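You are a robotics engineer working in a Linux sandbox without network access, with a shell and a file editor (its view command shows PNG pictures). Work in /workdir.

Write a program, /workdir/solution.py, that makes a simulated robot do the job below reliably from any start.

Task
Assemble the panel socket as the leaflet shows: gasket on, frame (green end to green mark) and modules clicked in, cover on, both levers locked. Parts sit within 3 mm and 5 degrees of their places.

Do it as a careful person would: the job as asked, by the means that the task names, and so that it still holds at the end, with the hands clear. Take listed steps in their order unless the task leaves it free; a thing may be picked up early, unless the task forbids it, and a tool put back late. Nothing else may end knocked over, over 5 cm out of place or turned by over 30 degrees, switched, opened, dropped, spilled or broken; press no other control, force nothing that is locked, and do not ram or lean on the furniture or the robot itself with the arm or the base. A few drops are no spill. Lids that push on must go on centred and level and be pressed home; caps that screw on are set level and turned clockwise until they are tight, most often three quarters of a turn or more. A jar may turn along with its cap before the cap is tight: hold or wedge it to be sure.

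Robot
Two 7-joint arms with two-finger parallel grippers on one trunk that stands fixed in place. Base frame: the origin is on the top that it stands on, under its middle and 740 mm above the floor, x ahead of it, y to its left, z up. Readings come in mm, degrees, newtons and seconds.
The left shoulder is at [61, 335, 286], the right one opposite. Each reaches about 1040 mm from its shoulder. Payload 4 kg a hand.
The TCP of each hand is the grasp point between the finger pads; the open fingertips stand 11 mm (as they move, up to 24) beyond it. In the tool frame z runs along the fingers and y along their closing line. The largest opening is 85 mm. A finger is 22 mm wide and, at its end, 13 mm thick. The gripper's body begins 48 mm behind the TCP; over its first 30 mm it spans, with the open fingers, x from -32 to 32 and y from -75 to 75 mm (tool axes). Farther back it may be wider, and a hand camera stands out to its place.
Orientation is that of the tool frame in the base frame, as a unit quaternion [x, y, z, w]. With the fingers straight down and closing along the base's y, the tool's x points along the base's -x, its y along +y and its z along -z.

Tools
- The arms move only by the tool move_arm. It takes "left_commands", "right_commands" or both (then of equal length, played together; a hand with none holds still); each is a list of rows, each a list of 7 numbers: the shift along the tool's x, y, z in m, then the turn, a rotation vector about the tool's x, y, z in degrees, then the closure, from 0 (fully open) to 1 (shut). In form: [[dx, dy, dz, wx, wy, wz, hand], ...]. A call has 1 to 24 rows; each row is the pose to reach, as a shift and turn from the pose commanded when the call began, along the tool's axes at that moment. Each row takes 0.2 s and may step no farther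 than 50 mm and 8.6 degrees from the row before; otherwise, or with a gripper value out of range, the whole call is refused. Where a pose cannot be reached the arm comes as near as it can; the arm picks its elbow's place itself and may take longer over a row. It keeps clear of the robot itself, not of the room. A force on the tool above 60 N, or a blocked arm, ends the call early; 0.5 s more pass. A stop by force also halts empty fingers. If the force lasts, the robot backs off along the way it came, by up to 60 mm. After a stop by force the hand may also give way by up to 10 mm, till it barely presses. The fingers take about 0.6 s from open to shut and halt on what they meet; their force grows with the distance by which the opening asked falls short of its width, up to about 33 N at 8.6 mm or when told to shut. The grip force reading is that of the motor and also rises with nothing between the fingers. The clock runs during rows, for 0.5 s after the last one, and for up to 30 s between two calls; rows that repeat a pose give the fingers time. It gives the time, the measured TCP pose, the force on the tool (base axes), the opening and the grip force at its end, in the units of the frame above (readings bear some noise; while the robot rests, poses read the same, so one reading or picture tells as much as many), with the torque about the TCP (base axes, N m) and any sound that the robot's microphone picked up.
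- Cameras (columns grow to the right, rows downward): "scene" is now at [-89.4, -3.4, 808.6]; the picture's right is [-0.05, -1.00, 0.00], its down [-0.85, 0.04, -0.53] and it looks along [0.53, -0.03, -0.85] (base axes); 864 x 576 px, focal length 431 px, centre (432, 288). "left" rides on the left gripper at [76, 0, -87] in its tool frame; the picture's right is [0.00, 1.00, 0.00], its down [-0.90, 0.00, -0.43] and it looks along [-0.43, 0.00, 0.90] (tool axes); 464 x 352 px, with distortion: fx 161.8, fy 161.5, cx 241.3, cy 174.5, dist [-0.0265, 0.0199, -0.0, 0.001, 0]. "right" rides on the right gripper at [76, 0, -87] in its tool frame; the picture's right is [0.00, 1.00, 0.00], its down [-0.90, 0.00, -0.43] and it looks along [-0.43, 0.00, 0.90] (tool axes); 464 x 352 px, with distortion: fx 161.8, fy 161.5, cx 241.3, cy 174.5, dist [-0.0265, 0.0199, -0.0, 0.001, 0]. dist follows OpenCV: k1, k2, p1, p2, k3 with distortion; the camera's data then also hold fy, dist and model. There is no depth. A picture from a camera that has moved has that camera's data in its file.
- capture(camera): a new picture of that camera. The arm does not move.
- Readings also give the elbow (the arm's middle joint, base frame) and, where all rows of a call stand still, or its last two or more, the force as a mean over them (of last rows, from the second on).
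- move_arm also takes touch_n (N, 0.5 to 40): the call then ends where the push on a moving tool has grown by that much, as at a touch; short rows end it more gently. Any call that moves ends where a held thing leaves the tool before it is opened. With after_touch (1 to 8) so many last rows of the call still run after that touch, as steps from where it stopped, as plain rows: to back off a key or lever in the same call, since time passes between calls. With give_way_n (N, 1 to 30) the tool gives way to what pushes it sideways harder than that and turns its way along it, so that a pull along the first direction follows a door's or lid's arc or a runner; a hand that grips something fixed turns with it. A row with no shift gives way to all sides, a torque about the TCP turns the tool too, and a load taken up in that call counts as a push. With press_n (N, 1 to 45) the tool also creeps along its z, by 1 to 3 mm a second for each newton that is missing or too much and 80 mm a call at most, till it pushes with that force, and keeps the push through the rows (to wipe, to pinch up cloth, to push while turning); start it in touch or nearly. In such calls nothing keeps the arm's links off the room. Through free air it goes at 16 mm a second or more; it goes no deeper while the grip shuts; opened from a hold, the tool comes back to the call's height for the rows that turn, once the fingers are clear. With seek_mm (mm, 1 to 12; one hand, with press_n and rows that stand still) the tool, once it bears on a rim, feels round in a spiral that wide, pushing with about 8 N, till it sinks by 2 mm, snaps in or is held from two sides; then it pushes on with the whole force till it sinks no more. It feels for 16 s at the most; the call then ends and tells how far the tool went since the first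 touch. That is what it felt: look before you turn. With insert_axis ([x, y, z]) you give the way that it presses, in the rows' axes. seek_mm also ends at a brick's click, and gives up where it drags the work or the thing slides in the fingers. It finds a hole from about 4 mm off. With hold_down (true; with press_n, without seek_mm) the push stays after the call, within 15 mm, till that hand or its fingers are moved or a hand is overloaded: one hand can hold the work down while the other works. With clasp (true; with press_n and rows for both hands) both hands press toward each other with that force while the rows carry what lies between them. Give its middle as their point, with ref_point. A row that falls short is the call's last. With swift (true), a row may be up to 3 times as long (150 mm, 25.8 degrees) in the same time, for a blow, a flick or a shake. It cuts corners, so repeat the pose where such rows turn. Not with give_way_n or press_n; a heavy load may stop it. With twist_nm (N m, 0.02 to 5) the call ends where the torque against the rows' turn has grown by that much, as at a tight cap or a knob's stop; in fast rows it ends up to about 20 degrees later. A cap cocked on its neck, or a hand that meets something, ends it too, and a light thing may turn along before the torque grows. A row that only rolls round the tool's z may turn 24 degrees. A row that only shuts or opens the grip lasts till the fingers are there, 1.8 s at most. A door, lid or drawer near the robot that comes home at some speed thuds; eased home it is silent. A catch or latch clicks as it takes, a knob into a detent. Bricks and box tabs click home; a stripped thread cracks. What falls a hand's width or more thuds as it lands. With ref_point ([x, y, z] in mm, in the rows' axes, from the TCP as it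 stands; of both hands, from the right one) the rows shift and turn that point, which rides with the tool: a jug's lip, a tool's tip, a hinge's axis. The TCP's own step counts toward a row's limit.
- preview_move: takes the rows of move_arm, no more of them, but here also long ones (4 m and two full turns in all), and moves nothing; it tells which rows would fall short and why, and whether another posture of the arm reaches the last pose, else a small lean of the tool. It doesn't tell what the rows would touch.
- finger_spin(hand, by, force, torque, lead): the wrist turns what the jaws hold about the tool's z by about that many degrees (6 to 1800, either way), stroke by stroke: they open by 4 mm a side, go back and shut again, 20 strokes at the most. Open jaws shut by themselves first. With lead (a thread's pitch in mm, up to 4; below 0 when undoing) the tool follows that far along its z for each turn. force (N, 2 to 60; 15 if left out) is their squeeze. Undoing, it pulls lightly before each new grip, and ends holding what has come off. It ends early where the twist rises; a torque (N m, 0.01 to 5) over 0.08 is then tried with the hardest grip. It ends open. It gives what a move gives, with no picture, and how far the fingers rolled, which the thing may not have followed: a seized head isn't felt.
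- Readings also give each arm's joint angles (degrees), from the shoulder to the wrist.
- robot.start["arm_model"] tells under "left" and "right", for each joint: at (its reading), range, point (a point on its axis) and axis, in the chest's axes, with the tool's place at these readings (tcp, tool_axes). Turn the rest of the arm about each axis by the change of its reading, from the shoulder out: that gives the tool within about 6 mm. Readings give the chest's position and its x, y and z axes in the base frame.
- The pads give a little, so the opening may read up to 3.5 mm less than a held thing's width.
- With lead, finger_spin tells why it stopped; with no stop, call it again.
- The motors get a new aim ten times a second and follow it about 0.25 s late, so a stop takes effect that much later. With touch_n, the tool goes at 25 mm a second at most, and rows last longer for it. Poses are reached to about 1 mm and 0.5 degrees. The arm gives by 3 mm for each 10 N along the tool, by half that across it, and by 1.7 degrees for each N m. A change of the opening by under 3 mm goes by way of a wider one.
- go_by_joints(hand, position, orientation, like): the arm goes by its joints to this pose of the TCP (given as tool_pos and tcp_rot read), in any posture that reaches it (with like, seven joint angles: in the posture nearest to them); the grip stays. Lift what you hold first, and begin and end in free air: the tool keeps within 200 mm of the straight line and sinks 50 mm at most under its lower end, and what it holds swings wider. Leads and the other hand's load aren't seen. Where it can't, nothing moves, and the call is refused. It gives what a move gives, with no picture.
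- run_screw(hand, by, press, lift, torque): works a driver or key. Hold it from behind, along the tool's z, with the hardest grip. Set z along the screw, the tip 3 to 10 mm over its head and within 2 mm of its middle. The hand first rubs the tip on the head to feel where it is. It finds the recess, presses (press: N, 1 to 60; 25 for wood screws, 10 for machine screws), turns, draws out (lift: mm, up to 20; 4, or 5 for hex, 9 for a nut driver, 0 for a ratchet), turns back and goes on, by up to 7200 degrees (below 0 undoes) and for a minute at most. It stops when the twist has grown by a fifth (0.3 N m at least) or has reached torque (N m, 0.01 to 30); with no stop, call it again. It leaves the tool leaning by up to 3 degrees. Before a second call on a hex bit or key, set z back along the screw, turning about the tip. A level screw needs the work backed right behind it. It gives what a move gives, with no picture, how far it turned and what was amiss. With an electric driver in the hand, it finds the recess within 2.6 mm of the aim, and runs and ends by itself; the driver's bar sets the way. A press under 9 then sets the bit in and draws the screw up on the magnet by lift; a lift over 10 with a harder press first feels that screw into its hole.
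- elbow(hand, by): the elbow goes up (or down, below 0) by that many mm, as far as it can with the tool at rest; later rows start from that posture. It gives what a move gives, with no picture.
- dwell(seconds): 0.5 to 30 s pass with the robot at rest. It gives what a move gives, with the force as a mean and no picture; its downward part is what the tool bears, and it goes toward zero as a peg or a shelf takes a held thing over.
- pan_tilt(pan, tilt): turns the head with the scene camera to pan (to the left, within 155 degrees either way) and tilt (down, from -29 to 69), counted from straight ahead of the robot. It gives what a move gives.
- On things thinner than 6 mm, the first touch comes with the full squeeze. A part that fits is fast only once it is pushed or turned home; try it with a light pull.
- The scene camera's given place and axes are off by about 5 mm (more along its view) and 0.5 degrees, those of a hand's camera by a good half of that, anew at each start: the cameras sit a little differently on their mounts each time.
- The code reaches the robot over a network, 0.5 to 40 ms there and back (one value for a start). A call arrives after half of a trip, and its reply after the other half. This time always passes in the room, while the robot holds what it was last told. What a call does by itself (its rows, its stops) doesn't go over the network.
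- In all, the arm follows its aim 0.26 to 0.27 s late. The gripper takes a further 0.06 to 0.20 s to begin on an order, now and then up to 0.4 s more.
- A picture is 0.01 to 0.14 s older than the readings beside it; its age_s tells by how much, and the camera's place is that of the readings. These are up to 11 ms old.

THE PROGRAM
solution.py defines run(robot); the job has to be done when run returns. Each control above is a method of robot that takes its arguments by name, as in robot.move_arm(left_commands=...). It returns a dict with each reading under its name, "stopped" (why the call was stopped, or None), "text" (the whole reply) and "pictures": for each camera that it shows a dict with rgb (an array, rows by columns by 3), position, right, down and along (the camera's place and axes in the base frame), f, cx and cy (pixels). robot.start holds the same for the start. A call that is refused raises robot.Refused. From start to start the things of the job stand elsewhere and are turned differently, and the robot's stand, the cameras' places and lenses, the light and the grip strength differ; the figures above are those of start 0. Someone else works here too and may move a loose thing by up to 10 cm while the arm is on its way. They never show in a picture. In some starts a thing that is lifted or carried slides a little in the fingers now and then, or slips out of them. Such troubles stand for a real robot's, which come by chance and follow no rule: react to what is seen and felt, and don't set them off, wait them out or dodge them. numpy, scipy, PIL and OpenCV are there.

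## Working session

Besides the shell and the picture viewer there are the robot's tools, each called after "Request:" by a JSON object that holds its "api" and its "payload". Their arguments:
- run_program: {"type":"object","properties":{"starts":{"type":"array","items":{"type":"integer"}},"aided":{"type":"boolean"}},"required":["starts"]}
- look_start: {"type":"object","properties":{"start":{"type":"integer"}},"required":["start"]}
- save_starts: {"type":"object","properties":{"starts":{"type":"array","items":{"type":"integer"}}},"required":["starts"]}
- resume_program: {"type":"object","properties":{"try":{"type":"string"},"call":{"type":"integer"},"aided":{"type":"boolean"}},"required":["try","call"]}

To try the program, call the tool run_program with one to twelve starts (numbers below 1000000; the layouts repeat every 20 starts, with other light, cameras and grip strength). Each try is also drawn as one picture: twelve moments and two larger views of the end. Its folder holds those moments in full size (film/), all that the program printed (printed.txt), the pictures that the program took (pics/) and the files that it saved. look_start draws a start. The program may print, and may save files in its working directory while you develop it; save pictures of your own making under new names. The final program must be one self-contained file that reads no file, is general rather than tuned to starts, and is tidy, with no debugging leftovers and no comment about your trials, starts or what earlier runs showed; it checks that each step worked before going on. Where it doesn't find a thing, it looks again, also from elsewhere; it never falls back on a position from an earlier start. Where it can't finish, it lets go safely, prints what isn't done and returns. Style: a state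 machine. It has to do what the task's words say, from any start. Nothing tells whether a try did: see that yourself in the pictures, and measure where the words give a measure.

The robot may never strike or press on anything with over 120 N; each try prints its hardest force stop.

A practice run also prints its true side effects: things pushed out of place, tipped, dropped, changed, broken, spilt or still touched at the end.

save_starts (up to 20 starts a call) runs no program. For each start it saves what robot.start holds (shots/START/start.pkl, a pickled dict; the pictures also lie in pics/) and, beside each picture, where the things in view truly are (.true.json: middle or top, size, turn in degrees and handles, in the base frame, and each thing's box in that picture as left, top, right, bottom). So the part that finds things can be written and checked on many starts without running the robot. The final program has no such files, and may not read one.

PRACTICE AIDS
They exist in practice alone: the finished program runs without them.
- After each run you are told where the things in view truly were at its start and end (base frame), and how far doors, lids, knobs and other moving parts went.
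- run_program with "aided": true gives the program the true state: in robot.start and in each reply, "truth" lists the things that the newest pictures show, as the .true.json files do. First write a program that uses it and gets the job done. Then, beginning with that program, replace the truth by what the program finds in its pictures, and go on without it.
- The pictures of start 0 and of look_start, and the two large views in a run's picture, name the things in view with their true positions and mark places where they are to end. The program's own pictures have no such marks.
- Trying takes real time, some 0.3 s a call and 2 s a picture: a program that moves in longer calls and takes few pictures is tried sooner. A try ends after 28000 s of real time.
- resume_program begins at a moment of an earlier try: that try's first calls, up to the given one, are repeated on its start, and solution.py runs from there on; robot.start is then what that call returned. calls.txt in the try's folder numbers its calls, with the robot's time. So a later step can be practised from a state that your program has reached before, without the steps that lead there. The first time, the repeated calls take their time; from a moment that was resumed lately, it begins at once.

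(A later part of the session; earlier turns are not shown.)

```bash
cd /workdir; cat src/c_vision.py src/d_finding.py
```

```text
# ======================================================================== pictures

NOMINAL_MOUNT = shift(76.3, 0, -86.4) @ turn(-25.54 * Y) @ turn(90 * Z)

COLOURS = {  # ranges of hue, saturation and brightness
    "orange": ((12, 34), (0.45, 1), (0.55, 2)),
    "yellow": ((44, 64), (0.45, 1), (0.6, 2)),
    "green": ((95, 155), (0.35, 1), (0.2, 2)),
    "blue": ((200, 222), (0.42, 1), (0.78, 2)),
    "navy": ((210, 235), (0.35, 1), (0.25, 0.72)),
    "purple": ((252, 290), (0.28, 1), (0.45, 2)),
    "white": ((0, 360), (0, 0.16), (0.9, 2)),
    "grey": ((0, 360), (0, 0.14), (0.62, 0.9)),
    "slate": ((0, 360), (0, 0.2), (0.38, 0.64)),
    "black": ((0, 360), (0, 1), (0, 0.5)),
}


def ramp(values, low, high):
    return np.clip((values - low) / (high - low), 0, 1)


def band(values, low, high, fade):
    return ramp(values, low - fade, low) * ramp(-values, -high - fade, -high)


class View:
    """A picture with its camera. A hand camera's pose follows from the tool's pose and its mount."""

    def __init__(self, picture, arm=None):
        self.rgb = picture["rgb"].astype(np.float32)
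        self.focal = np.array([picture["f"], picture.get("fy", picture["f"])])
        self.centre = np.array([picture["cx"], picture["cy"]])
        self.lens = picture.get("dist", np.zeros(5))
        self.maps = {}
        self.arm = arm
        if arm:
            self.tool = arm.pose
            self.hand = Body(gripper_solids(arm.width)[:10], self.tool)
        else:
            self.hand = None
            self.placed = shift(picture["position"])
            axes = np.column_stack([picture["right"], picture["down"], picture["along"]])
            self.placed[:3, :3] = Rotation.from_matrix(axes).as_matrix()

    @property
    def camera(self):
        return self.tool @ self.arm.mount if self.arm else self.placed

    def project(self, points):
        """Pixel coordinates (column, row); what lies outside the lens's field lands far off the picture."""
        local = apply(inverse(self.camera), points)
        depth = np.maximum(local[..., 2], 1.0)
        x, y = np.clip(local[..., 0] / depth, -3, 3), np.clip(local[..., 1] / depth, -3, 3)
        k1, k2, p1, p2, k3 = self.lens
        r2 = np.minimum(x * x + y * y, 4.0)
        scale = np.where(local[..., 2] > 1, 1 + r2 * (k1 + r2 * (k2 + r2 * k3)), 1e3)
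        bent = np.stack([x * scale + 2 * p1 * x * y + p2 * (r2 + 2 * x * x),
                         y * scale + p1 * (r2 + 2 * y * y) + 2 * p2 * x * y], axis=-1)
        return bent * self.focal + self.centre - 0.5

    def inside(self, pixels, border=3):
        limit = np.array(self.rgb.shape[1::-1]) - 1 - border
        return ((pixels > border) & (pixels < limit)).all(axis=-1)

    def shows(self, points, others):
        """Which points lie in the picture with neither the hand nor another thing in front."""
        eye = self.camera[:3, 3]
        shown = self.inside(self.project(points))
        for body in [*others, *([self.hand] if self.hand else [])]:
            shown &= ~body.hides(points, eye, 0.8)
        return shown

    @cached_property
    def open(self):
        """1 where the picture shows the room, 0 on the hand and at the border."""
        mask = np.zeros(self.rgb.shape[:2], np.float32)
        mask[2:-2, 2:-2] = 1
        for solid in self.hand.solids if self.hand else []:
            outline = np.clip(self.project(apply(self.tool, corners(solid))), -999, 999)
            cv2.fillConvexPoly(mask, cv2.convexHull(outline.astype(np.int32)), 0)
        return cv2.erode(mask, np.ones((5, 5)))

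    @cached_property
    def tones(self):
        """Hue, saturation and brightness, with the table counted as white."""
        pixels = self.rgb[::3, ::3][self.open[::3, ::3] > 0]
        pale = pixels[np.ptp(pixels, axis=1) < 0.25 * pixels.max(axis=1)]
        table = np.median(pale[pale.sum(axis=1) >= np.percentile(pale.sum(axis=1), 40)], axis=0)
        smooth = cv2.GaussianBlur(self.rgb, (0, 0), 0.7)
        hue, saturation, brightness = cv2.split(cv2.cvtColor(smooth / table, cv2.COLOR_RGB2HSV))
        glare = 0.13 * ramp(table.min(), 236, 252) * (smooth.max(axis=2) < 252)
        return hue, saturation, brightness * (1 - glare)

    @cached_property
    def grain(self):
        """The strength (up to 1) and the doubled angle of the edge at each pixel, as a vector."""
        smooth = cv2.GaussianBlur(self.rgb, (0, 0), 0.7)
        dx, dy = cv2.Sobel(smooth, -1, 1, 0) / 8, cv2.Sobel(smooth, -1, 0, 1) / 8
        energy = (dx * dx + dy * dy).mean(axis=2)
        level = energy + 0.3 * cv2.dilate(energy, np.ones((5, 5))) + 5
        return np.dstack([(dx * dx - dy * dy).mean(axis=2), 2 * (dx * dy).mean(axis=2)]) / level[..., None]

    @cached_property
    def busy(self):
        """How much edges of several directions meet round each pixel, from 0 to 1."""
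        strength = cv2.GaussianBlur(np.linalg.norm(self.grain, axis=2), (0, 0), 6)
        mixed = strength - np.linalg.norm(cv2.GaussianBlur(self.grain, (0, 0), 6), axis=2)
        return ramp(mixed, 0.02, 0.25)

    def edge_map(self, blur):
        if blur not in self.maps:
            self.maps[blur] = cv2.GaussianBlur(self.grain, (0, 0), blur) * np.hypot(1, blur * 0.8)
        return self.maps[blur]

    def paint(self, colour):
        """How much each pixel is of the named colour, from 0 to 1."""
        if colour not in self.maps:
            hue, saturation, brightness = self.tones
            if colour == "print":
                share = ramp(cv2.GaussianBlur(np.linalg.norm(self.grain, axis=2), (0, 0), 4), 0.1, 0.3)
            elif colour == "barred":
                share = ramp(cv2.GaussianBlur(self.paint("black"), (0, 0), 3), 0.1, 0.35) * self.paint("print")
            else:
                hues, saturations, brightnesses = COLOURS[colour]
                share = band(hue, *hues, 8) * band(saturation, *saturations, 0.1) * band(brightness, *brightnesses, 0.1)
            self.maps[colour] = share.astype(np.float32)
        return self.maps[colour]

    def edges_of(self, shape, pose, others):
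        """The edge points that show: their indices, places, pixels and inward normals in the picture."""
        eye = self.camera[:3, 3]
        facing = np.einsum("nfk,nk->nf", shape.faces, unit(apply(inverse(pose), eye) - shape.point))
        outline = (facing.max(axis=1) > 0.03) & (facing.min(axis=1) < 0.03)
        crease = (facing.min(axis=1) > 0.12) & ~shape.outline_only
        index = np.flatnonzero(outline | crease)
        points = apply(pose, shape.point[index])
        keep = self.shows(points, others) & ~Body(shape.solids, pose).hides(points, eye, -0.6)
        index, points = index[keep], points[keep]
        pixels = self.project(points)
        run = self.project(points + shape.along[index] @ pose[:3, :3].T) - pixels
        normals = unit(run[:, ::-1] * [1, -1])
        inward = self.project(points + shape.inward[index] @ pose[:3, :3].T) - pixels
        normals *= np.where((inward * normals).sum(axis=1) < 0, -1, 1)[:, None]
        return index, points, pixels, normals

    def find_edges(self, pixels, normals, contrast, reach):
        """For each pixel, the offset along its normal of the likeliest edge nearby, and that edge's strength."""
        steps = np.arange(-reach - 1, reach + 1.01, 0.25)
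        lines = pixels[:, None] + steps[:, None] * normals[:, None]
        sideways = normals[:, None, ::-1] * [1, -1]
        profile = np.mean([sample(self.rgb, lines + k * sideways) for k in (-1, 0, 1)], axis=0)
        change = profile[:, 6:] - profile[:, :-6]
        steps = steps[3:-3]
        slope = np.linalg.norm(change, axis=2)
        peak = (slope[:, 1:-1] >= slope[:, :-2]) & (slope[:, 1:-1] > slope[:, 2:])
        peak &= change[:, 1:-1].sum(axis=2) * contrast[:, None] >= 0
        strength = np.where(peak, slope[:, 1:-1], 0)
        best = np.argmax(np.sqrt(strength) * np.exp(-(steps[1:-1] / reach) ** 2), axis=1)
        rows = np.arange(len(best))
        before, top, after = (slope[rows, best + k] for k in range(3))
        between = np.clip(0.5 * (before - after) / (before - 2 * top + after - 1e-6), -1, 1)
        return steps[best + 1] + 0.25 * between, strength[rows, best]

    def slopes(self, points, normals):
        """How many pixels each point moves along its normal for a millimetre along each base axis."""
        pixels = self.project(points)
        return np.column_stack([((self.project(points + 0.1 * axis) - pixels) * normals).sum(axis=1) * 10
                                for axis in (X, Y, Z)])


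def sample(image, pixels):
    """Bilinear values of an image at a 2D array of pixel coordinates."""
    return cv2.remap(image, pixels.astype(np.float32), None, cv2.INTER_LINEAR, borderMode=cv2.BORDER_REPLICATE)


# ======================================================================== fitting shapes to pictures

FREE = np.array([20, 20, 20, 20, 20, 20.0])
LEVEL = np.array([20, 20, 0.05, 0.02, 0.02, 20])
MOUNT_SPREAD = np.array([3, 3, 5, 0.4, 0.4, 0.4])


@dataclass
class Fit:
    pose: np.ndarray
    support: float
    enclosure: float


def fit_shape(shape, pose, views, spread=FREE, others=(), reaches=(4, 3, 2, 2, 1.5), prior=None, axes=np.eye(3),
              calibrate=None):
    """Moves the shape till its edges lie on those in the pictures.

    spread is how far (mm, degrees, in the given axes) it is expected to be from the prior pose. With
    calibrate, that arm's camera mount is fitted as well. support is the share of edge points that were
    met, and enclosure tells whether these lie on several sides of the shape.
    """
    prior = pose if prior is None else prior
    stiffness = np.zeros((12, 12))
    stiffness[:3, :3] = stiffness[3:6, 3:6] = axes.T
    stiffness[:6] /= spread[:, None]
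    stiffness[6:, 6:] = np.diag(1 / MOUNT_SPREAD)
    for reach in reaches:
        middle = apply(pose, shape.middle)
        rows, offsets, strengths, sides = [], [], [], []
        for view in views:
            index, points, pixels, normals = view.edges_of(shape, pose, others)
            if len(index) == 0:
                continue
            offset, strength = view.find_edges(pixels, normals, shape.contrast[index], reach)
            slopes = view.slopes(points, normals)
            row = np.zeros((len(index), 12))
            row[:, :3], row[:, 3:6] = slopes, np.radians(np.cross(points - middle, slopes))
            if calibrate and view.arm is calibrate:
                camera = view.camera
                row[:, 6:9] = -slopes @ camera[:3, :3]
                row[:, 9:] = -np.radians(np.cross(points - camera[:3, 3], slopes)) @ camera[:3, :3]
            rows.append(row)
            offsets.append(offset)
            strengths.append(strength)
            sides.append(unit(slopes * [1, 1, 0]))
        if not rows:
            return Fit(pose, 0.0, 0.0)
        rows, offsets = np.vstack(rows), np.concatenate(offsets)
        trust = np.clip((np.concatenate(strengths) - 4) / 12, 0, 1)
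        drift = np.zeros(12)
        drift[:6] = [*(middle - apply(prior, shape.middle)), *rotvec_between(prior, pose)]
        if calibrate:
            moved = inverse(NOMINAL_MOUNT) @ calibrate.mount
            drift[6:] = [*moved[:3, 3], *rotvec_between(np.eye(4), moved)]
        step = np.zeros(12)
        for scale in (reach / 2, reach / 3, reach / 4, reach / 4):
            weights = 0.5 * trust / (1 + ((offsets - rows @ step) / scale) ** 2)
            step = np.linalg.solve(rows.T @ (weights[:, None] * rows) + stiffness.T @ stiffness,
                                   rows.T @ (weights * offsets) - stiffness.T @ stiffness @ drift)
        pose = shift(step[:3]) @ turn_about(middle, step[3:6]) @ pose
        if calibrate:
            calibrate.mount = calibrate.mount @ shift(step[6:9]) @ turn(step[9:])
    met = trust * np.exp(-((offsets - rows @ step) / 0.9) ** 2)
    level = [axis for axis in pose[:3, :3].T if abs(axis[2]) < abs(pose[2, :3]).max()]
    on_side = np.maximum(np.vstack(sides) @ np.transpose([*level, *np.negative(level)]) - 0.4, 0)
    by_side = np.sort(met @ on_side / (on_side.sum(axis=0) + 1))
    return Fit(pose, float(met.mean()), float(min(1, by_side[1] / 0.45)))


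# ======================================================================== finding things

@dataclass(eq=False)
class Kind:
    """A sort of thing: how it looks, and how it may rest."""
    name: str
    shape: Shape
    colour: str
    grid: float  # the step of the search for it
    rests: tuple = (np.eye(4),)  # its poses on the table
    floors: tuple = ()  # the heights at which it may stand level, if it is a loose part
    rolls: tuple = (0,)  # how it may lean on something else
    full_turn: float = 180.0

    def turns(self):
        return np.arange(0, self.full_turn, min(180 * self.grid / self.shape.size, 22.5))


@dataclass(eq=False)
class Thing:
    kind: Kind
    pose: np.ndarray
    rating: float = 1.0

    @property
    def body(self):
        return Body(self.kind.shape.solids, self.pose)

    @property
    def middle(self):
        return apply(self.pose, self.kind.shape.middle)


def resting(shape, rotvec=(0, 0, 0), height=0.0):
    """The shape turned about its middle and set down at that height over the origin."""
    pose = turn(rotvec) @ shift(-shape.middle)
    return shift(0, 0, height - Body(shape.solids, pose).lowest()) @ pose


def levelled(shape, pose, floor=0.0):
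    """The pose, tipped about the shape's middle onto its lowest face and set down at that height."""
    up = max([*pose[:3, :3].T, *-pose[:3, :3].T], key=lambda axis: axis[2])
    pose = turn_about(apply(pose, shape.middle), unit(np.cross(up, Z)) * np.degrees(np.arccos(min(up[2], 1)))) @ pose
    return shift(0, 0, floor - Body(shape.solids, pose).lowest()) @ pose


def rate(kind, poses, views, others, blur):
    """For each pose, how well the pictures show the kind's colour and how well its edges, from 0 to 1."""
    shape, turns, origins = kind.shape, poses[:, :3, :3], poses[:, :3, 3]
    pick = slice(None, None, len(shape.point) // 64 + 1)
    upward = np.maximum(turns[:, 2] @ shape.swatch_face.T - 0.3, 0)
    used = upward.any(axis=0)
    swatches, points, ahead = (local @ turns.transpose(0, 2, 1) + origins[:, None] for local in
                               (shape.swatch[used], shape.point[pick], (shape.point + shape.along)[pick]))
    tops = (swatches * upward[:, used, None]).sum(axis=1) / (upward.sum(axis=1)[:, None] + 1e-9)
    sums = np.zeros((4, len(poses)))
    for view in views:
        seen = view.shows(tops, others)
        if not seen.any():
            continue
        eye = np.einsum("hji,hj->hi", turns[seen], view.camera[:3, 3] - origins[seen])
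        sight = unit(eye - shape.middle)
        worth = (200 / np.linalg.norm(eye, axis=1)[:, None]) ** 2
        pixels = view.project(swatches[seen])
        weight = worth * sample(view.open, pixels) * upward[seen][:, used]
        weight *= np.maximum(sight @ shape.swatch_face[used].T, 0)
        sums[:2, seen] += (weight * sample(view.paint(kind.colour), pixels)).sum(axis=1), weight.sum(axis=1)
        facing = [eye @ face.T > (face * shape.point[pick]).sum(axis=1) for face in shape.faces[pick].transpose(1, 0, 2)]
        pixels = view.project(points[seen])
        run = view.project(ahead[seen]) - pixels
        dx, dy = run[..., 0], run[..., 1]
        length = np.hypot(dx, dy) + 1e-6
        grain = sample(view.edge_map(blur), pixels)
        answer = (grain[..., 0] * (dy * dy - dx * dx) - grain[..., 1] * 2 * dx * dy) / length ** 2
        shown = (facing[0] ^ facing[1]) + 0.5 * (facing[0] & facing[1] & ~shape.outline_only[pick])
        weight = worth * sample(view.open, pixels) * shown * length / length.max(axis=1, keepdims=True)
        sums[2:, seen] += (weight * answer).sum(axis=1), weight.sum(axis=1)
    return sums[0] / (sums[1] + 1e-6), np.maximum(sums[2] / (sums[3] + 1), 0)


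def likelihood(kind, poses, views, others, blur):
    colour, edges = rate(kind, poses, views, others, blur)
    lowest = (poses[:, 2, :3] @ corners(kind.shape.solids[0]).T).min(axis=1) + poses[:, 2, 3]
    return colour * (edges + 0.1) * (ramp(lowest, -10, -2) if kind.floors else 1)


def blobs(kind, rest, views, others, middle, radius, count):
    """The places where most of the kind's colour shows, in its form and at the height of its top."""
    cell = 3.0
    span = np.arange(-radius - kind.shape.size / 2, radius + kind.shape.size / 2, cell)
    swatches = apply(rest, kind.shape.swatch[kind.shape.swatch_face @ rest[2, :3] > 0.7])
    grid = np.dstack(np.meshgrid(span + middle[0], span + middle[1], swatches[:, 2].mean()))
    sums = np.zeros((2, len(span), len(span)))
    for view in views:
        pixels = view.project(grid)
        weight = sample(view.open, pixels) * (200 / np.linalg.norm(grid - view.camera[:3, 3], axis=2)) ** 2
        share = sample(view.paint(kind.colour), pixels) * (sample(view.busy, pixels) if kind.shape is MODULE else 1)
        hit = weight * share > 0.02
        weight[hit] *= view.shows(grid[hit], others)
        sums += weight * share, weight
    colour = cv2.GaussianBlur(sums[0] / (sums[1] + 0.02), (0, 0), 1.2).astype(np.float32)
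    reach = int(kind.shape.size / cell)
    padded = np.pad(colour, reach)
    matches = []
    for yaw in kind.turns():
        shifts = np.round(apply(turn(yaw * Z), swatches)[:, :2] / cell).astype(int) + reach
        matches.append(sum(padded[y:y + len(span), x:x + len(span)] for x, y in shifts) / len(shifts))
    promise = np.max(matches, axis=0)
    around = np.ones((int(kind.shape.size / 4 / cell) * 2 + 3,) * 2)
    peaks = (promise >= cv2.dilate(promise, around)) & (promise > 0.08) & (np.hypot(span, span[:, None]) <= radius)
    order = np.argsort(-promise[peaks])[:count]
    return grid[peaks][order] * [1, 1, 0]


def first_guesses(kind, views, others, middle, radius, count):
    """Round each blob, the likeliest poses on a coarse grid of places and turns; the best ones first."""
    steps = [shift(x * kind.grid, y * kind.grid, 0) for x in range(-2, 3) for y in range(-2, 3) if abs(x * y) < 4]
    guesses = []
    for rest in kind.rests:
        pattern = np.array([step @ turn(yaw * Z) for step in steps for yaw in kind.turns()])
        for place in blobs(kind, rest, views, others, middle, radius, 2 * count):
            scores = likelihood(kind, shift(place) @ pattern @ rest, views, others, 2.5)
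            best = shift(place) @ pattern[np.argmax(scores)]
            for roll in kind.rolls:
                rolled = resting(kind.shape, roll * X, rest[2, 3]) if roll else rest
                poses = best @ np.array(steps) @ rolled
                scores = likelihood(kind, poses, views, others, 2.5)
                guesses.append((scores.max(), poses[np.argmax(scores)]))
    guesses.sort(key=lambda guess: -guess[0])
    return [pose for score, pose in guesses[:count] if score > max(0.1, 0.4 * guesses[0][0])]


def close_in(kind, pose, views, others, spread):
    """Draws poses round the given one, again and again round the best of them."""
    random = np.random.default_rng(0)
    middle = apply(pose, kind.shape.middle)
    mean, cover = np.zeros(6), np.diag(spread ** 2)
    for blur in (2.5, 2.5, 2.5, 1.5, 1.5, 1.5, 0.8, 0.8):
        draws = random.multivariate_normal(mean, cover, 120, method="cholesky")
        poses = np.tile(np.eye(4), (len(draws), 1, 1))
        poses[:, :3, :3] = Rotation.from_rotvec(draws[:, 3:], degrees=True).as_matrix() @ pose[:3, :3]
        poses[:, :3, 3] = middle + draws[:, :3] - poses[:, :3, :3] @ kind.shape.middle
        order = np.argsort(-likelihood(kind, poses, views, others, blur))[:14]
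        steps = draws[order] - mean
        mean, cover = draws[order].mean(axis=0), 0.25 * cover + 0.75 * steps.T @ steps / len(steps)
    return shift(mean[:3]) @ turn_about(middle, mean[3:]) @ pose


def spill(kind, pose, views, others):
    """How much of the kind's colour shows just outside its outline."""
    shares = []
    for view in views:
        _, _, pixels, normals = view.edges_of(kind.shape, pose, others)
        outline = cv2.convexHull(view.project(apply(pose, corners(kind.shape.solids[0]))).astype(np.float32))
        beside = [point for point in pixels - 4 * normals if cv2.pointPolygonTest(outline, point, True) < -3]
        shares += list(sample(view.paint(kind.colour), np.array([beside]))[0]) if beside else []
    return float(np.mean(shares)) if shares else 0.0


def fit_thing(kind, pose, views, others, spread, **options):
    """The thing whose edges lie nearest to this pose, rated from 0 to 1."""
    fit = fit_shape(kind.shape, pose, views, spread, others, **{"reaches": (3, 2, 2, 1.5), **options})
    colour = rate(kind, fit.pose[None], views, others, 0.8)[0][0]
    if kind.shape is MODULE and kind.colour != "white":
        colour *= 1 - spill(kind, fit.pose, views, others)
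    return Thing(kind, fit.pose, float(colour * fit.support * fit.enclosure))


def refine(kind, pose, views, others):
    """The thing that the pictures show near this pose; unless they show it leaning, it stands level."""
    views = [view for view in views if view.shows(apply(pose, kind.shape.point[::7]), []).any()]
    spread = np.array([kind.grid * 0.7] * 2 + ([5, 6, 6, 6] if kind.floors else [0.05, 0.02, 0.02, 6]))
    thing = fit_thing(kind, close_in(kind, pose, views, others, spread), views, others, spread * 1.5)
    slides = (-17.5, 17.5) if kind.shape is FRAME else ()
    rivals = [fit_thing(kind, thing.pose @ shift(slide * X), views, others, spread * 1.5) for slide in slides]
    thing = max([thing, *rivals], key=lambda rival: rival.rating)
    if not kind.floors:
        return thing
    propped = any(thing.body.gap(body) < 3 for body in others)
    floor = min(kind.floors, key=lambda floor: abs(floor - thing.body.lowest())) if propped else 0
    pose = levelled(kind.shape, thing.pose, floor)
    if distance(pose, thing.pose) < 12 and angle_between(pose, thing.pose) < 20:
        level = fit_thing(kind, pose, views, others, LEVEL, reaches=(4, 3, 2, 1.5))
        if level.rating > (0.9 if propped else 0.6) * thing.rating:
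            return level
    return thing


def find(kind, views, others, middle, radius, count=4):
    """What may be things of this kind round a place, the best first."""
    things = [refine(kind, pose, views, others) for pose in first_guesses(kind, views, others, middle, radius, count)]
    found = []
    for thing in sorted(things, key=lambda thing: -thing.rating):
        apart = all(np.linalg.norm(thing.middle - other.middle) > 14 and thing.body.gap(other.body) > -4 for other in found)
        if apart and all(thing.body.gap(body) > -10 for body in others):
            found.append(thing)
    return found


def patch_of(thing, points, face, views, others):
    """For each picture that shows it well, the pixels of a patch on one of the thing's faces."""
    points, face = apply(thing.pose, points), thing.pose[:3, :3] @ face
    return [(view, view.project(points)[None]) for view in views
            if unit(view.camera[:3, 3] - points.mean(axis=0)) @ face > 0.35 and view.shows(points, others).all()]


def holes_on(module, end, views, others):
    """How spotted one end of a module is (1: its top, -1: its foot); None where no picture shows it."""
    points = [(x, y, 17 + 17 * end) for x in np.linspace(-4.5, 4.5, 7) for y in np.linspace(-11.5, 11.5, 17)]
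    spots = []
    for view, pixels in patch_of(module, points, end * Z, views, others):
        colours = sample(view.rgb, pixels)[0]
        plane = np.column_stack([np.array(points)[:, :2], np.ones(len(points))])
        rest = colours - plane @ np.linalg.lstsq(plane, colours, rcond=None)[0]
        spots.append(rest.std(axis=0).max() / colours.mean(axis=0).max())
    return max(spots, default=None)


def green_at(frame, end, views, others):
    """How green the frame's end is."""
    shares = []
    for view in views:
        points = apply(frame.pose, [(end * x, y, z) for x in (52, 56) for y in (-3, 0, 3) for z in (14, 18, 22)])
        pixels = view.project(points)[view.shows(points, others)]
        shares += list(sample(view.paint("green"), pixels[None])[0]) if len(pixels) else []
    return float(np.mean(shares)) if shares else 0.0


SOCKET_KIND = Kind("socket", SOCKET, "navy", 10, full_turn=360)
LEAFLET_KIND = Kind("leaflet", LEAFLET, "print", 20, (shift(0, 0, 4.3) @ turn(60 * X),))
BOARD_KIND = Kind("board", BOARD, "yellow", 12)
STAND_KIND = Kind("stand", STAND, "slate", 12)
GASKET_KIND = Kind("gasket", GASKET, "black", 6, (shift(0, 0, 9),), floors=(0, 14))
FRAME_KIND = Kind("frame", FRAME, "barred", 6, (shift(0, 0, 4),), floors=(0, 14), rolls=(0, -20, 20))
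COVER_KIND = Kind("cover", COVER, "grey", 7, (shift(0, 0, 4),), floors=(0, 14), rolls=(0, -16, 16))
MODULE_KINDS = {colour: Kind(colour + " module", MODULE, colour, 5, (np.eye(4), resting(MODULE, 90 * Y)), floors=(0, 6))
                for colour in ("orange", "yellow", "blue", "purple", "white")}
```

```bash
cd /workdir; cat src/e_arm.py dev/c1.py dev/build.sh
```

```text
# ======================================================================== arms

FULL_OPENING = 85.0
DOWN = turn(180 * Y)
UPPER_ARM, FOREARM, WRIST_TO_TCP = 421.0, 314.0, 310.0
NEAREST_WRIST, FARTHEST_WRIST = 262.0, 700.0


def heading_of(tool):
    """The yaw of a hand that points more or less down; at zero its camera is on the robot's side."""
    r = (tool @ DOWN)[:3, :3]
    return float(np.degrees(np.arctan2(r[1, 0] - r[0, 1], r[0, 0] + r[1, 1])))


def in_steps(start, waypoints, step=40.0):
    """The poses along straight lines through the waypoints, as close together as the rows of a move."""
    poses = []
    for end in waypoints:
        count = int(max(distance(start, end) / step, angle_between(start, end) / 8.0)) + 1
        poses += [blend(start, end, k / count) for k in range(1, count + 1)]
        start = end
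    return poses


class Arm:
    """One arm: its readings, the pose it was last told to take, and its camera's mount."""

    def __init__(self, robot, side):
        self.robot, self.side = robot, side
        self.sign = 1 if side == "left" else -1
        self.mount = NOMINAL_MOUNT
        self.shoulder = np.array([60.0, self.sign * 330.0, robot.start["chest position"][2]])
        self.home = flat(*self.shoulder[:2], 380, self.sign * 65) @ flat(400, 0, 0, self.sign * 90) @ DOWN
        self.read(robot.start)
        self.aim = self.pose
        self.opening = min(self.width, FULL_OPENING)

    def read(self, reply):
        self.reply = reply
        self.pose = pose_of(reply[self.side + "_tool_pos"], Rotation.from_quat(reply[self.side + "_tcp_rot"]))
        self.width = reply[self.side + "_width"]
        self.force = np.array(reply.get(self.side + "_mean force", reply[self.side + "_force"]))
        return reply

    def rest(self):
        return self.read(self.robot.dwell(seconds=0.5))

    def picture(self):
        self.rest()
        return View(self.robot.capture(camera=self.side)["pictures"][self.side], self)

    def commands(self, poses):
        closure = float(np.clip(1 - self.opening / FULL_OPENING, 0, 1))
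        steps = [inverse(self.aim) @ pose for pose in poses]
        return {self.side + "_commands": [
            [*map(float, step[:3, 3] / 1000), *map(float, rotvec_between(np.eye(4), step)), closure] for step in steps]}

    def move(self, *waypoints, opening=None, step=40.0, hold=0, **options):
        """Goes through the waypoints in straight lines. Tells whether it got through without a stop."""
        self.opening = self.opening if opening is None else opening
        poses = in_steps(self.aim, waypoints or [self.aim], step)
        poses += poses[-1:] * hold
        for first in range(0, len(poses), 24):
            batch = poses[first:first + 24]
            reply = self.read(self.robot.move_arm(**self.commands(batch), **options))
            self.aim = pose_of(batch[-1][:3, 3], Rotation.from_matrix(batch[-1][:3, :3]))
            if reply["stopped"] or distance(self.aim, self.pose) > 15:
                self.aim = self.pose
                return False
        return True

    def can_follow(self, poses):
        """Asks the robot whether the arm can go through these poses from where it is."""
        reply = self.robot.preview_move(**self.commands(poses[::-(len(poses) // 24 + 1)][::-1]))
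        return self.side + " hand would fall short" not in reply

    def settle(self, target, tolerance=0.6, tries=6):
        """Works the tool onto the target by its readings, against the friction in the joints."""
        for attempt in range(tries):
            error = target[:3, 3] - self.pose[:3, 3]
            if np.linalg.norm(error * [1, 1, 0.5]) < tolerance and angle_between(self.pose, target) < 0.5:
                return
            gain = 0.9 if attempt == 0 else 0.6
            nudge = turn_about(self.aim[:3, 3], 0.6 * rotvec_between(self.pose, target))
            self.move(shift(gain * error) @ nudge @ self.aim, hold=1)

    def unfold(self):
        """Brings the arm into its plain posture, elbow up, at a high place out of the way."""
        self.read(self.robot.go_by_joints(
            hand=self.side, position=self.home[:3, 3].tolist(),
            orientation=Rotation.from_matrix(self.home[:3, :3]).as_quat().tolist(),
            like=[-65.0, 10.0, 0.0, 80.0, 0.0, 90.0, 90.0]))
        self.aim = self.home

    def to_wrist(self, pose):
        return apply(pose, -WRIST_TO_TCP * Z) - self.shoulder

    def azimuth(self, pose):
        dx, dy, _ = self.to_wrist(pose)
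        return float(np.degrees(np.arctan2(dy, dx)))

    def winding(self, pose):
        """The hand's heading against the arm's own, counted from the middle of the last joint's range."""
        return (heading_of(pose) - self.azimuth(pose)) % 360 - 180

    def strain(self, pose):
        """How awkward the pose is for this arm in its plain posture: 0 at ease, above 1 out of reach."""
        line = self.to_wrist(pose)
        length = np.linalg.norm(line)
        along = min((FOREARM ** 2 - UPPER_ARM ** 2 + length ** 2) / (2 * length * FOREARM), 1)
        forearm = along * unit(line) - np.sqrt(1 - min(along ** 2, 1)) * unit(Z - unit(line)[2] * unit(line))
        bend = np.degrees(np.arccos(np.clip(forearm @ pose[:3, 2], -1, 1)))
        return float(max(0, (length - FARTHEST_WRIST) / 80 + 1, (NEAREST_WRIST - np.linalg.norm(line[:2])) / 60 + 1,
                         (bend - 90) / 20, (abs(self.winding(pose)) - 100) / 55, (abs(self.azimuth(pose)) - 90) / 30))

    def within_reach(self, pose):
        """The pose, shifted toward or away from the shoulder as far as its reach calls for."""
        line = self.to_wrist(pose)
        radius = np.linalg.norm(line[:2])
        limit = np.sqrt(max(FARTHEST_WRIST ** 2 - line[2] ** 2, NEAREST_WRIST ** 2))
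        return shift(*line[:2] * (np.clip(radius, NEAREST_WRIST, limit) / radius - 1), 0) @ pose

    def sweep(self, start, end):
        """Poses from start to end, turning the hand the way that the last joint allows."""
        headings = np.array([heading_of(start), heading_of(end)])
        wanted = self.winding(end) - self.winding(start) + self.azimuth(end) - self.azimuth(start)
        headings[1] += 360 * round((wanted - headings[1] + headings[0]) / 360)
        first, last = (turn_about(pose[:3, 3], -heading * Z) @ pose for pose, heading in zip((start, end), headings))
        turning = abs(headings[1] - headings[0]) + angle_between(first, last)
        poses = []
        for share in np.linspace(0, 1, int(max(distance(start, end) / 38, turning / 7.9)) + 2):
            pose = blend(first, last, share)
            poses.append(self.within_reach(turn_about(pose[:3, 3], np.interp(share, [0, 1], headings) * Z) @ pose))
        return poses

ROBOT_BODY = Body(np.array([box((-130, 110), 120, (0, 170)), box((-150, 30), 90, (0, 900)),
                            box((0, 120), (270, 390), (0, 340)), box((0, 120), (-270, -390), (0, 340))]), np.eye(4))
class Rig:
    def __init__(self, robot):
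        self.robot=robot; self.arms=[Arm(robot,s) for s in ('left','right')]; self.active=None; self.bodies=[ROBOT_BODY]
    def room(self,pose,width):
        hand=Body(gripper_solids(width),pose)
        return min(hand.gap(b) for b in self.bodies)
    def route(self,arm,target):
        for height in (90,130,180,240,300):
            up,over=(shift(0,0,max(0,height-Body(gripper_solids(arm.width),p).lowest()))@p for p in (arm.aim,target))
            path=in_steps(arm.aim,[*arm.sweep(up,over),target])
            if all(self.room(p,arm.width)>8 for p in path): return path
    def use(self,arm):
        if self.active and self.active is not arm:
            a=self.active; p=self.route(a,a.home)
            if not a.move(*p): print('park failed',brief(a.reply))
        self.active=arm
    def look(self,target,height,sideways=0,headings=range(0,360,30),arms=None):
        c=[]
        for arm in arms or self.arms:
            d=unit((np.array(target)-arm.shoulder)*[1,1,0]); ax=np.cross(Z,d)
            for lean in (0,-12,12,-24,24,-36,36):
                for h in headings:
                    pose=shift(target)@turn(lean*ax)@turn(h*Z)@shift(76-0.17*height,sideways,height-86)@DOWN
                    s=arm.strain(pose)
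                    if s<1: c.append((s*s+abs(lean)/20+(arm is not self.active)*0.7+(angle_between(pose,arm.aim)/200 if arm is self.active else abs(arm.winding(pose))/200),arm,pose))
        c.sort(key=lambda x:x[0]); n=0
        for cost,arm,pose in c:
            if self.room(pose,85)<15: continue
            self.use(arm)
            p=self.route(arm,pose)
            if p and arm.can_follow(p):
                if not arm.move(*p,opening=85): print('move failed',brief(arm.reply))
                return arm.picture()
            n+=1; print('rejected',arm.side,pose[:3,3].round(),round(arm.winding(pose)),p is not None)
            if n>6: break
        print('no view of',target)
def run(robot):
    np.set_printoptions(suppress=True)
    R=Rig(robot)
    cap=robot.capture; last={}
    def capture(camera):
        r=cap(camera=camera); last['truth']=r['truth']; return r
    class P:
        def __getattr__(s,k): return capture if k=='capture' else getattr(robot,k)
    for a in R.arms: a.robot=P()
    L,Rr=R.arms
    for a in R.arms: a.move(at_height(a.aim,380),opening=85)
    for a in sorted(R.arms,key=lambda a:-a.sign*a.pose[1,3]):
        try: a.unfold()
        except robot.Refused as e: print('refused',e); return
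    robot.pan_tilt(pan=0,tilt=55); robot.dwell(seconds=.5)
    v=View(capture('scene')['pictures']['scene']); T=last['truth']; keep('scene',v,truth=T)
    LY=layout(robot); T=LY['things']; g=lambda n:[t for t in T if n in t['name']]
    S=flat(*LY['S'][:2],0,LY['S'][2])
    lf=g('leaflet')[0]
    R.bodies+=[Body(SOCKET.solids,S),Body(LEAFLET.solids,flat(*lf['centre'][:2],0,lf['yaw'])@shift(0,-96.5,0)@LEAFLET_LEAN)]
    yaw=yaw_of(S)
    for arm in R.arms:
        hs=sorted([yaw+k*90 for k in range(4)],key=lambda h:abs(arm.winding(S@shift(0,0,100)@turn((h-yaw)*Z)@DOWN)))
        views=[]
        for h,side,height in ((hs[1],-55,150),(hs[0],-45,150),(hs[0],45,150),(hs[2],55,150)):
            v=R.look(S[:3,3]+[0,0,50],height,side,[h],[arm])
            if v: views.append(v); keep('cal',v,truth=last['truth'])
        f=fit_shape(SOCKET,S,views,LEVEL,calibrate=arm,reaches=(6,4,3,2,2,1.5)); print(arm.side,fmt(inverse(S)@f.pose),round(f.support,2),fmt(inverse(NOMINAL_MOUNT)@arm.mount))
    st=[(x,y) for x in (-280,0,280) for y in (-30,170)]
    st.sort(key=lambda p:apply(S,[*p,0])[1])
    for x,y in st:
        v=R.look(apply(S,[x,y,0]),290,0,[yaw+90,yaw-90])
        if v: keep('survey',v,truth=last['truth'])
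    parts=[t for t in T if t['name'].split()[-1] in('module','gasket','cover','frame')]
    for t in sorted(parts,key=lambda t:-t['centre'][1]):
        for side in (-45,45):
            v=R.look(np.array([*t['centre'][:2],20]),180,side)
            if v: keep('near',v,truth=last['truth'],about=t)
#!/bin/bash
cd /workdir; cat src/*.py "$@" > solution.py; python3 -m py_compile solution.py
```

```bash
cd /workdir; cat dev/show.py dev/t3.py dev/t5.py dev/both.sh dev/dbg.py dev/truth.py dev/x4.py dev/x5.py; cut -c1-600 dev/table.py; ls runs; ls shots | head -30
```

```text
import sys; sys.path.insert(0,'/workdir'); sys.path.insert(0,'/workdir/dev')
import pickle, glob, numpy as np, cv2, types
from sheet import sheet
src=''.join(open(f).read() for f in sorted(glob.glob('/workdir/src/*.py')))
s=types.ModuleType('s'); sys.modules['s']=s; exec(compile(src,'all','exec'),s.__dict__)
open('/tmp/all.py','w').write(src)
class FA:
    pass
ARMS={}
def mkview(l,mount=None,arm=None):
    pic=dict(rgb=l['rgb'],f=l['f'][0],fy=l['f'][1],cx=l['c'][0],cy=l['c'][1],dist=l['lens'])
    if l['side']:
        a=arm or FA(); a.pose=l['tool']; a.width=l['width']; a.side=l['side']
        if arm is None: a.mount=l['mount'] if mount is None else mount
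        return s.View(pic,a)
    P=l['placed']; pic.update(position=P[:3,3],right=P[:3,0],down=P[:3,1],along=P[:3,2]); return s.View(pic)
def load(run): return pickle.load(open(glob.glob(f'/workdir/runs/{run}*/log.pkl')[0],'rb'))
def overlay(v,items,crop=None,S=3,hand=False):
    x0,y0,x1,y1=crop or (0,0,v.rgb.shape[1],v.rgb.shape[0])
    im=cv2.resize(v.rgb[y0:y1,x0:x1].astype(np.uint8),None,fx=S,fy=S,interpolation=cv2.INTER_CUBIC)
    tr=lambda q:(int(round((q[0]+.5-x0)*S-.5)),int(round((q[1]+.5-y0)*S-.5)))
    for shape,T in items:
        for q in v.edges_of(shape,T,[])[2]: cv2.circle(im,tr(q),1 if S>2 else 0,(255,0,255),-1)
    if hand:
        for b in v.hand.solids:
            c=s.apply(v.tool,s.surface_points(b,2)); 
            h=cv2.convexHull(np.array([tr(q) for q in np.clip(v.project(c),-500,1000)],np.int32)); cv2.polylines(im,[h],True,(0,255,0),1)
    return im
import truth as TR
def dataset():
    out={}
    for f in sorted(glob.glob('/workdir/runs/01[567]_start*/log.pkl')):
        st=int(f.split('start')[1].split('/')[0]); out[st]=f
    return out
def loadset(st):
    L=pickle.load(open(dataset()[st],'rb'))
    for l in L:
        if l['side']: l['mount']=[m for m in L if m['side']==l['side']][-1]['mount'] if [m for m in L if m['side']==l['side']][-1]['tag']!='cal' else l['mount']
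        l['view']=mkview(l)
    x,y,a=TR.socket(st)
    return L,s.flat(round(x/35.355)*35.355,round(y/35.355)*35.355,0,a),TR.things(st)
import sys,time; sys.path.insert(0,'dev')
from show import *
np.set_printoptions(suppress=True,precision=1,linewidth=200)
KN={'gasket':s.GASKET_KIND,'socket cover':s.COVER_KIND,'module frame':s.FRAME_KIND,'module stand':s.STAND_KIND,'ribbed parts board':s.BOARD_KIND}
def kind_of(n): return KN.get(n) or s.MODULE_KINDS.get(n.split()[0] if n.endswith('module') else '')
def err(th,T):
    c=[t for t in T if kind_of(t['name']) is th.kind]
    if not c: return 'n/a'
    t=min(c,key=lambda t:np.linalg.norm(th.middle-t['centre']))
    d=th.middle-t['centre']
    if np.linalg.norm(d)>25: return f'FALSE{th.middle.round(0)}'
    tl=s.tilt_of(th.pose); tl=min(tl,180-tl)
    return f"d{np.linalg.norm(d[:2]):.1f},z{d[2]:.0f},y{(s.yaw_of(th.pose)-t['yaw']+90)%180-90:.0f},t{tl-t['tilt']:.0f}"
def leaflet(T):
    lf=[t for t in T if t['name']=='leaflet'][0]
    return s.flat(*lf['centre'][:2],0,lf['yaw'])@s.shift(0,-95,4.3)@s.turn(60*s.X)
RB=s.Body(np.array([s.box(100,100,(0,100)),s.box((-130,110),70,(100,170)),s.box((-150,30),90,(100,700)),s.box((10,110),(280,380),(0,340)),s.box((10,110),(-280,-380),(0,340))]),np.eye(4))
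if __name__=='__main__':
  names=sys.argv[1].split(',')
  for st in (list(map(int,sys.argv[2].split(','))) if len(sys.argv)>2 else dataset()):
    L,S,T=loadset(st)
    V=[l['view'] for l in L if l['tag']=='survey']
    O=[RB,s.Body(s.SOCKET.solids,S),s.Body(s.LEAFLET.solids,leaflet(T))]
    for k in [*list(KN.values())[::-1],*s.MODULE_KINDS.values()]:
        t0=time.time(); F=s.find(k,V,O,s.apply(S,[0,60,0]),480,8 if k.colour=='white' else 4)
        O+=[f.body for f in F[:2 if k.colour=='white' else 1] if f.rating>.3]
        if any(n in k.name for n in names): print(st,k.name,f'{time.time()-t0:.1f}s',' | '.join(f'{f.rating:.2f} {err(f,T)}' for f in F[:3 if k.colour=='white' else 2]))
import sys,time; sys.path.insert(0,'dev')
from t3 import *
for st in list(map(int,sys.argv[1].split(','))):
    L,S,T=loadset(st)
    N=[l for l in L if l['tag']=='near']
    def body(t):
        k=kind_of(t['name']); return s.Body(k.shape.solids,s.flat(*t['centre'],t['yaw'])@s.shift(-k.shape.middle))
    for t in T:
        k=kind_of(t['name']); V=[l['view'] for l in N if l['about']['centre']==t['centre']]
        if not V: continue
        O=[RB,s.Body(s.SOCKET.solids,S),s.Body(s.LEAFLET.solids,leaflet(T))]+[body(u) for u in T if u is not t and kind_of(u['name']) and u['tilt']<12]
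        t0=time.time(); F=s.find(k,V,O,np.array(t['centre']),25,3); dt=time.time()-t0
        x=''
        if F and k.shape is s.MODULE: x=' h'+'/'.join('-' if h is None else f'{h:.2f}' for h in [s.holes_on(F[0],e,V,O) for e in(1,-1)])
        if F and k.shape is s.FRAME:
            e=1 if abs((s.yaw_of(F[0].pose)-t['yaw']+180)%360-180)<90 else -1; x=f' g{s.green_at(F[0],e,V,O):.2f}/{s.green_at(F[0],-e,V,O):.2f}'
        print(st,k.name,f'{dt:.1f}s',' | '.join(f'{f.rating:.2f} {err(f,T)}' for f in F[:1])+x)
cd /workdir; export OMP_NUM_THREADS=1 OPENBLAS_NUM_THREADS=1; (python3 dev/$1.py $2 0,3,10,2,4,5 > /tmp/a.txt &  python3 dev/$1.py $2 7,8,13,14,15,16 > /tmp/b.txt; wait); python3 dev/tab.py /tmp/a.txt /tmp/b.txt

import pickle
LOG=[]
def keep(tag,view,**kw):
    LOG.append(dict(tag=tag,rgb=view.rgb.astype(np.uint8),f=view.focal,c=view.centre,lens=view.lens,tool=getattr(view,'tool',None),mount=view.arm.mount if view.arm else None,side=view.arm.side if view.arm else None,width=view.arm.width if view.arm else None,placed=getattr(view,'placed',None),**kw))
    pickle.dump(LOG,open('log.pkl','wb'))
def fmt(T):
    return f"{T[:3,3].round(2)} rot{rotvec_between(np.eye(4),T).round(1)}"
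def extra(r):
    return {k:v for k,v in r.items() if not k.startswith(('left','right','chest','head','text','truth','pictures','stopped in')) and v is not None}
def true_pose(robot,name,k=0):
    t=[t for t in robot.start['truth'] if t['name']==name][k]
    return flat(*t['centre'][:2],t['foot_top_z'][0],t['yaw'])
def aim_camera(target,yaw,tilt,dist,lean=0):
    cam=flat(*target,yaw)@turn(-tilt*Y)@shift(0,0,dist)@turn(180*Y)@turn(90*Z)@turn(-lean*X)
    return cam@inverse(NOMINAL_MOUNT)

def go(A,T,h=150,**kw):
    h=max(h,T[2,3])
    up=at_height(A.aim,max(h,A.aim[2,3]))
    return A.move(up,*A.sweep(up,at_height(T,h)),T,**kw)
def best(A,*Ts): return min(Ts,key=lambda T:abs(A.winding(T)))
def resumed(robot,start):
    if 'arm_model' not in robot.start:
        robot.start['arm_model']={'left':{'point':[0,[61,335,0]]},'right':{'point':[0,[61,-335,0]]}}
def brief(r):
    return {k:(v[:90] if isinstance(v,str) else v) for k,v in extra(r).items()}
def tr(A,name): return [(t['centre'],t.get('yaw'),t.get('tilt'),t.get('foot_top_z'),t.get('now')) for t in A.reply['truth'] if name in t['name']]
import json,pickle,numpy as np
def things(s):
    seen={}
    for c in ['scene','left','right']:
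        for t in json.load(open(f'/workdir/shots/{s%20}/pics/000_{c}.true.json'))['things']:
            seen.setdefault((t['name'],tuple(t['centre'])),t)
    return list(seen.values())
def socket(s):
    T={t['name']:t for t in things(s)}
    l,r=T.get('left locking lever'),T.get('right locking lever')
    if l and r:
        a,b=np.array(l['pivot']),np.array(r['pivot']); c=(a+b)/2; d=b-a
        return c[0],c[1],round(np.degrees(np.arctan2(d[1],d[0]))/45)*45
    t=l or r; ax=np.array(t['axis']); d=np.cross(ax,[0,0,1]); c=np.array(t['pivot'])-40*d
    if l: d=-d
    return c[0],c[1],round(np.degrees(np.arctan2(d[1],d[0]))/45)*45
if __name__=='__main__':
    for s in range(20):
        x,y,a=socket(s); R=np.array([[np.cos(np.radians(a)),-np.sin(np.radians(a))],[np.sin(np.radians(a)),np.cos(np.radians(a))]])
        out=[]
        for t in things(s):
            if 'lever' in t['name']: continue
            n=t['name'].split(); n=n[0][:3] if n[-1]=='module' else n[-1][:4]
            p=(np.array(t['centre'][:2])-[x,y])@R
            out.append(f"{n}({p[0]:.0f},{p[1]:.0f}"+(f",y{t['yaw']-a:.0f}" if n in('leaf','boar','stan') else '')+(f",t{t['tilt']}" if t['tilt'] else '')+")")
        print(s,(round(x),round(y),a),' '.join(out))
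def pick(A,shape,G,width,top,depth,flip,tag):
    flip=min((flip,flip+180),key=lambda f:abs(A.winding(G@turn(f*Z)@DOWN)))
    def grasp(G): return G@shift(0,0,top-depth+fingertip_reach(width))@turn(flip*Z)@DOWN
    go(A,shift(0,0,60)@grasp(G),opening=width+22)
    v=A.picture(); f=fit_shape(shape,G,[v],LEVEL); print(tag,fmt(f.pose),f.support); keep(tag,v,T=f.pose)
    G=f.pose; g=grasp(G)
    A.move(g); A.settle(g,1.0)
    A.move(opening=0); print('grip',A.width,A.reply['left_finger_force'],A.force,brief(A.reply))
    H=inverse(A.pose)@G
    A.move(at_height(A.aim,150))
    v=A.picture(); f=fit_shape(shape,A.pose@H,[v],np.array([3,1,.3,1,3,1.]),axes=A.pose[:3,:3]); keep(tag+'h',v,T=f.pose)
    H2=inverse(A.pose)@f.pose; print('in hand',fmt(inverse(H)@H2),f.support,A.width, fmt(inverse(H2)))
    return H2
def run(robot):
    resumed(robot,1)
    A=Arm(robot,'left'); A.mount=NOMINAL_MOUNT@shift(1.26,-.07,-.74)@turn([.2,-.4,-.2])
    S=flat(530.33,34.89,0,45.3)
    np.set_printoptions(suppress=True)
    def st(tag,s=None): print(tag,fmt(inverse(slot)@A.pose@H),A.force,A.reply.get('heard'),A.reply['t'],(A.reply['stopped'] or '')[27:60])
    for k,M,flip in ((2,flat(222,-27,0,8),0),(1,flat(405,162,0,147),90),(3,flat(524,143,0,-31),90),(5,flat(694,89,0,-8),0),(4,flat(179,30,0,155),0)):
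        w=15 if flip else 30
        H=pick(A,MODULE,M,w,34,11,flip,'mod')
        slot=min((S@shift(SLOT_X[k],0,0)@turn(a*Z) for a in (0,180)),key=lambda T:abs(A.winding(T@inverse(H))))
        go(A,slot@shift(0,0,92)@inverse(H),160)
        for k in range(4):
            T=slot@shift(0,0,87.8)@inverse(H); A.move(T); A.settle(T,0.7); st('above')
            A.move(shift(0,0,82.5-(A.pose@H)[2,3])@A.aim,step=2,hold=2); st('   in')
            if (A.pose@H)[2,3]<83.8: break
        A.move(shift(0,0,79.5-(A.pose@H)[2,3])@A.aim,step=2,hold=2); st('   in2')
        A.move(opening=w+8); A.move(shift(0,0,18)@A.aim); A.move(opening=0)
        H=inverse(DOWN@shift(0,0,0))@shift(0,0,-24-34)
        top=slot@shift(0,0,101+24)@turn(heading_of(inverse(slot)@A.pose)*Z)@DOWN
        A.move(shift(0,0,13)@top,hold=1); st('   top')
        for d in (5,2,0,-2,-4,-6):
            A.move(shift(0,0,d)@top,step=3,hold=2); st(f'   press{d}')
        A.move(at_height(A.aim,150),opening=60)
    v=A.picture(); print(tr(A,'l module')+tr(A,'r module')+tr(A,'a module')+tr(A,'e module')); keep('mc',v,T=slot@shift(0,0,67))
    H=pick(A,COVER,flat(590,334,14,45),52,40.5,22,180,'cover')
    slot=S@turn(180*Z)
    if abs(A.winding(slot@inverse(H)))>abs(A.winding(S@inverse(H))): slot=S
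    go(A,slot@shift(0,0,106)@inverse(H),170)
    T=slot@shift(0,0,88)@inverse(H); A.move(T,step=10); A.settle(T,0.7); st('above')
    for k in range(12):
        A.move(shift(0,0,-2.5)@A.aim,hold=2); st('   down')
        if A.force[2]>12: break
    A.move(opening=66); A.move(at_height(A.aim,160),opening=85); v=A.picture(); print(tr(A,'cover')); keep('cc',v,T=slot@shift(0,0,67))
def run(robot):
    resumed(robot,1)
    A=Arm(robot,'left'); A.mount=NOMINAL_MOUNT@shift(1.26,-.07,-.74)@turn([.2,-.4,-.2])
    S=flat(530.33,34.89,0,45.3)
    np.set_printoptions(suppress=True)
    def st(tag): 
        P=inverse(S)@A.pose
        print(tag,P[:3,3].round(1),(A.force@S[:3,:3]).round(1),A.width,A.reply.get('heard'),(A.reply['stopped'] or '')[27:60],[t[-1] for t in tr(A,'lever')])
    for end in (-1,1):
        E=S@turn((0 if end>0 else 180)*Z)
        hd=min((0,180),key=lambda a:abs(A.winding(E@shift(80,0,80)@turn(a*Z)@DOWN)))
        def at(ang,out=5):
            p=np.array([PIVOT_X,0,PIVOT_Z])+apply(turn(-ang*Y),LEVER_BAR)
            return E@shift(p+[out,0,fingertip_reach(60)-7])@turn(hd*Z)@DOWN
        go(A,shift(0,0,50)@at(0),160,opening=80); keep('l0',A.picture())
        A.move(at(0),hold=1); st('at'); keep('l1',A.picture())
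        A.move(opening=0); st('grip')
        for a in (7,14,21,28,35,40,45,48):
            A.move(at(a),hold=2); st(a)
        keep('l2',A.picture())
        A.move(opening=75); st('open')
        A.move(at_height(A.aim,160)); keep('l3',A.picture()); st('up')

TAB=[{'S': [459.5, -35.5, 45.0], 'things': [{'name': 'gasket', 'centre': [708.0, 126.0, 17.0], 'yaw': 70.0, 'tilt': 0, 'foot_top_z': [14.0, 19.0]}, {'name': 'socket cover', 'centre': [589.0, 178.0, 31.0], 'yaw': 150.0, 'tilt': 9, 'foot_top_z': [4.0, 58.0]}, {'name': 'module frame', 'centre': [412.0, 131.0, 11.0], 'yaw': 118.0, 'tilt': 0, 'foot_top_z': [0.0, 22.0]}, {'name': 'orange power module', 'centre': [319.0, -18.0, 17.0], 'yaw': -146.0, 'tilt': 0, 'foot_top_z': [0.0, 34.0]}, {'name': 'white signal module', 'centre': [375.0, -233.0, 17.0], 'yaw': -140.0, 'tilt': 0, 'foot_top_z': [0.0, 34.
def layout(robot):
    key={(t['name'],tuple(t['centre'])) for t in robot.start['truth']}
    return max(TAB,key=lambda L:sum((t['name'],tuple(t['centre'])) in key for t in L['things']))
002_start1
003_start0
004_start0
005_start0
006_start0
007_start1
008_start1
009_start1
010_start1
011_start1
012_start1
013_start1
014_start0
014_start3
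015_start0
015_start3
016_start10
016_start13
016_start14
016_start15
016_start16
016_start2
016_start4
016_start5
016_start7
016_start8
0
1
10
11
12
13
14
15
16
17
18
19
2
3
4
5
6
7
8
9
```

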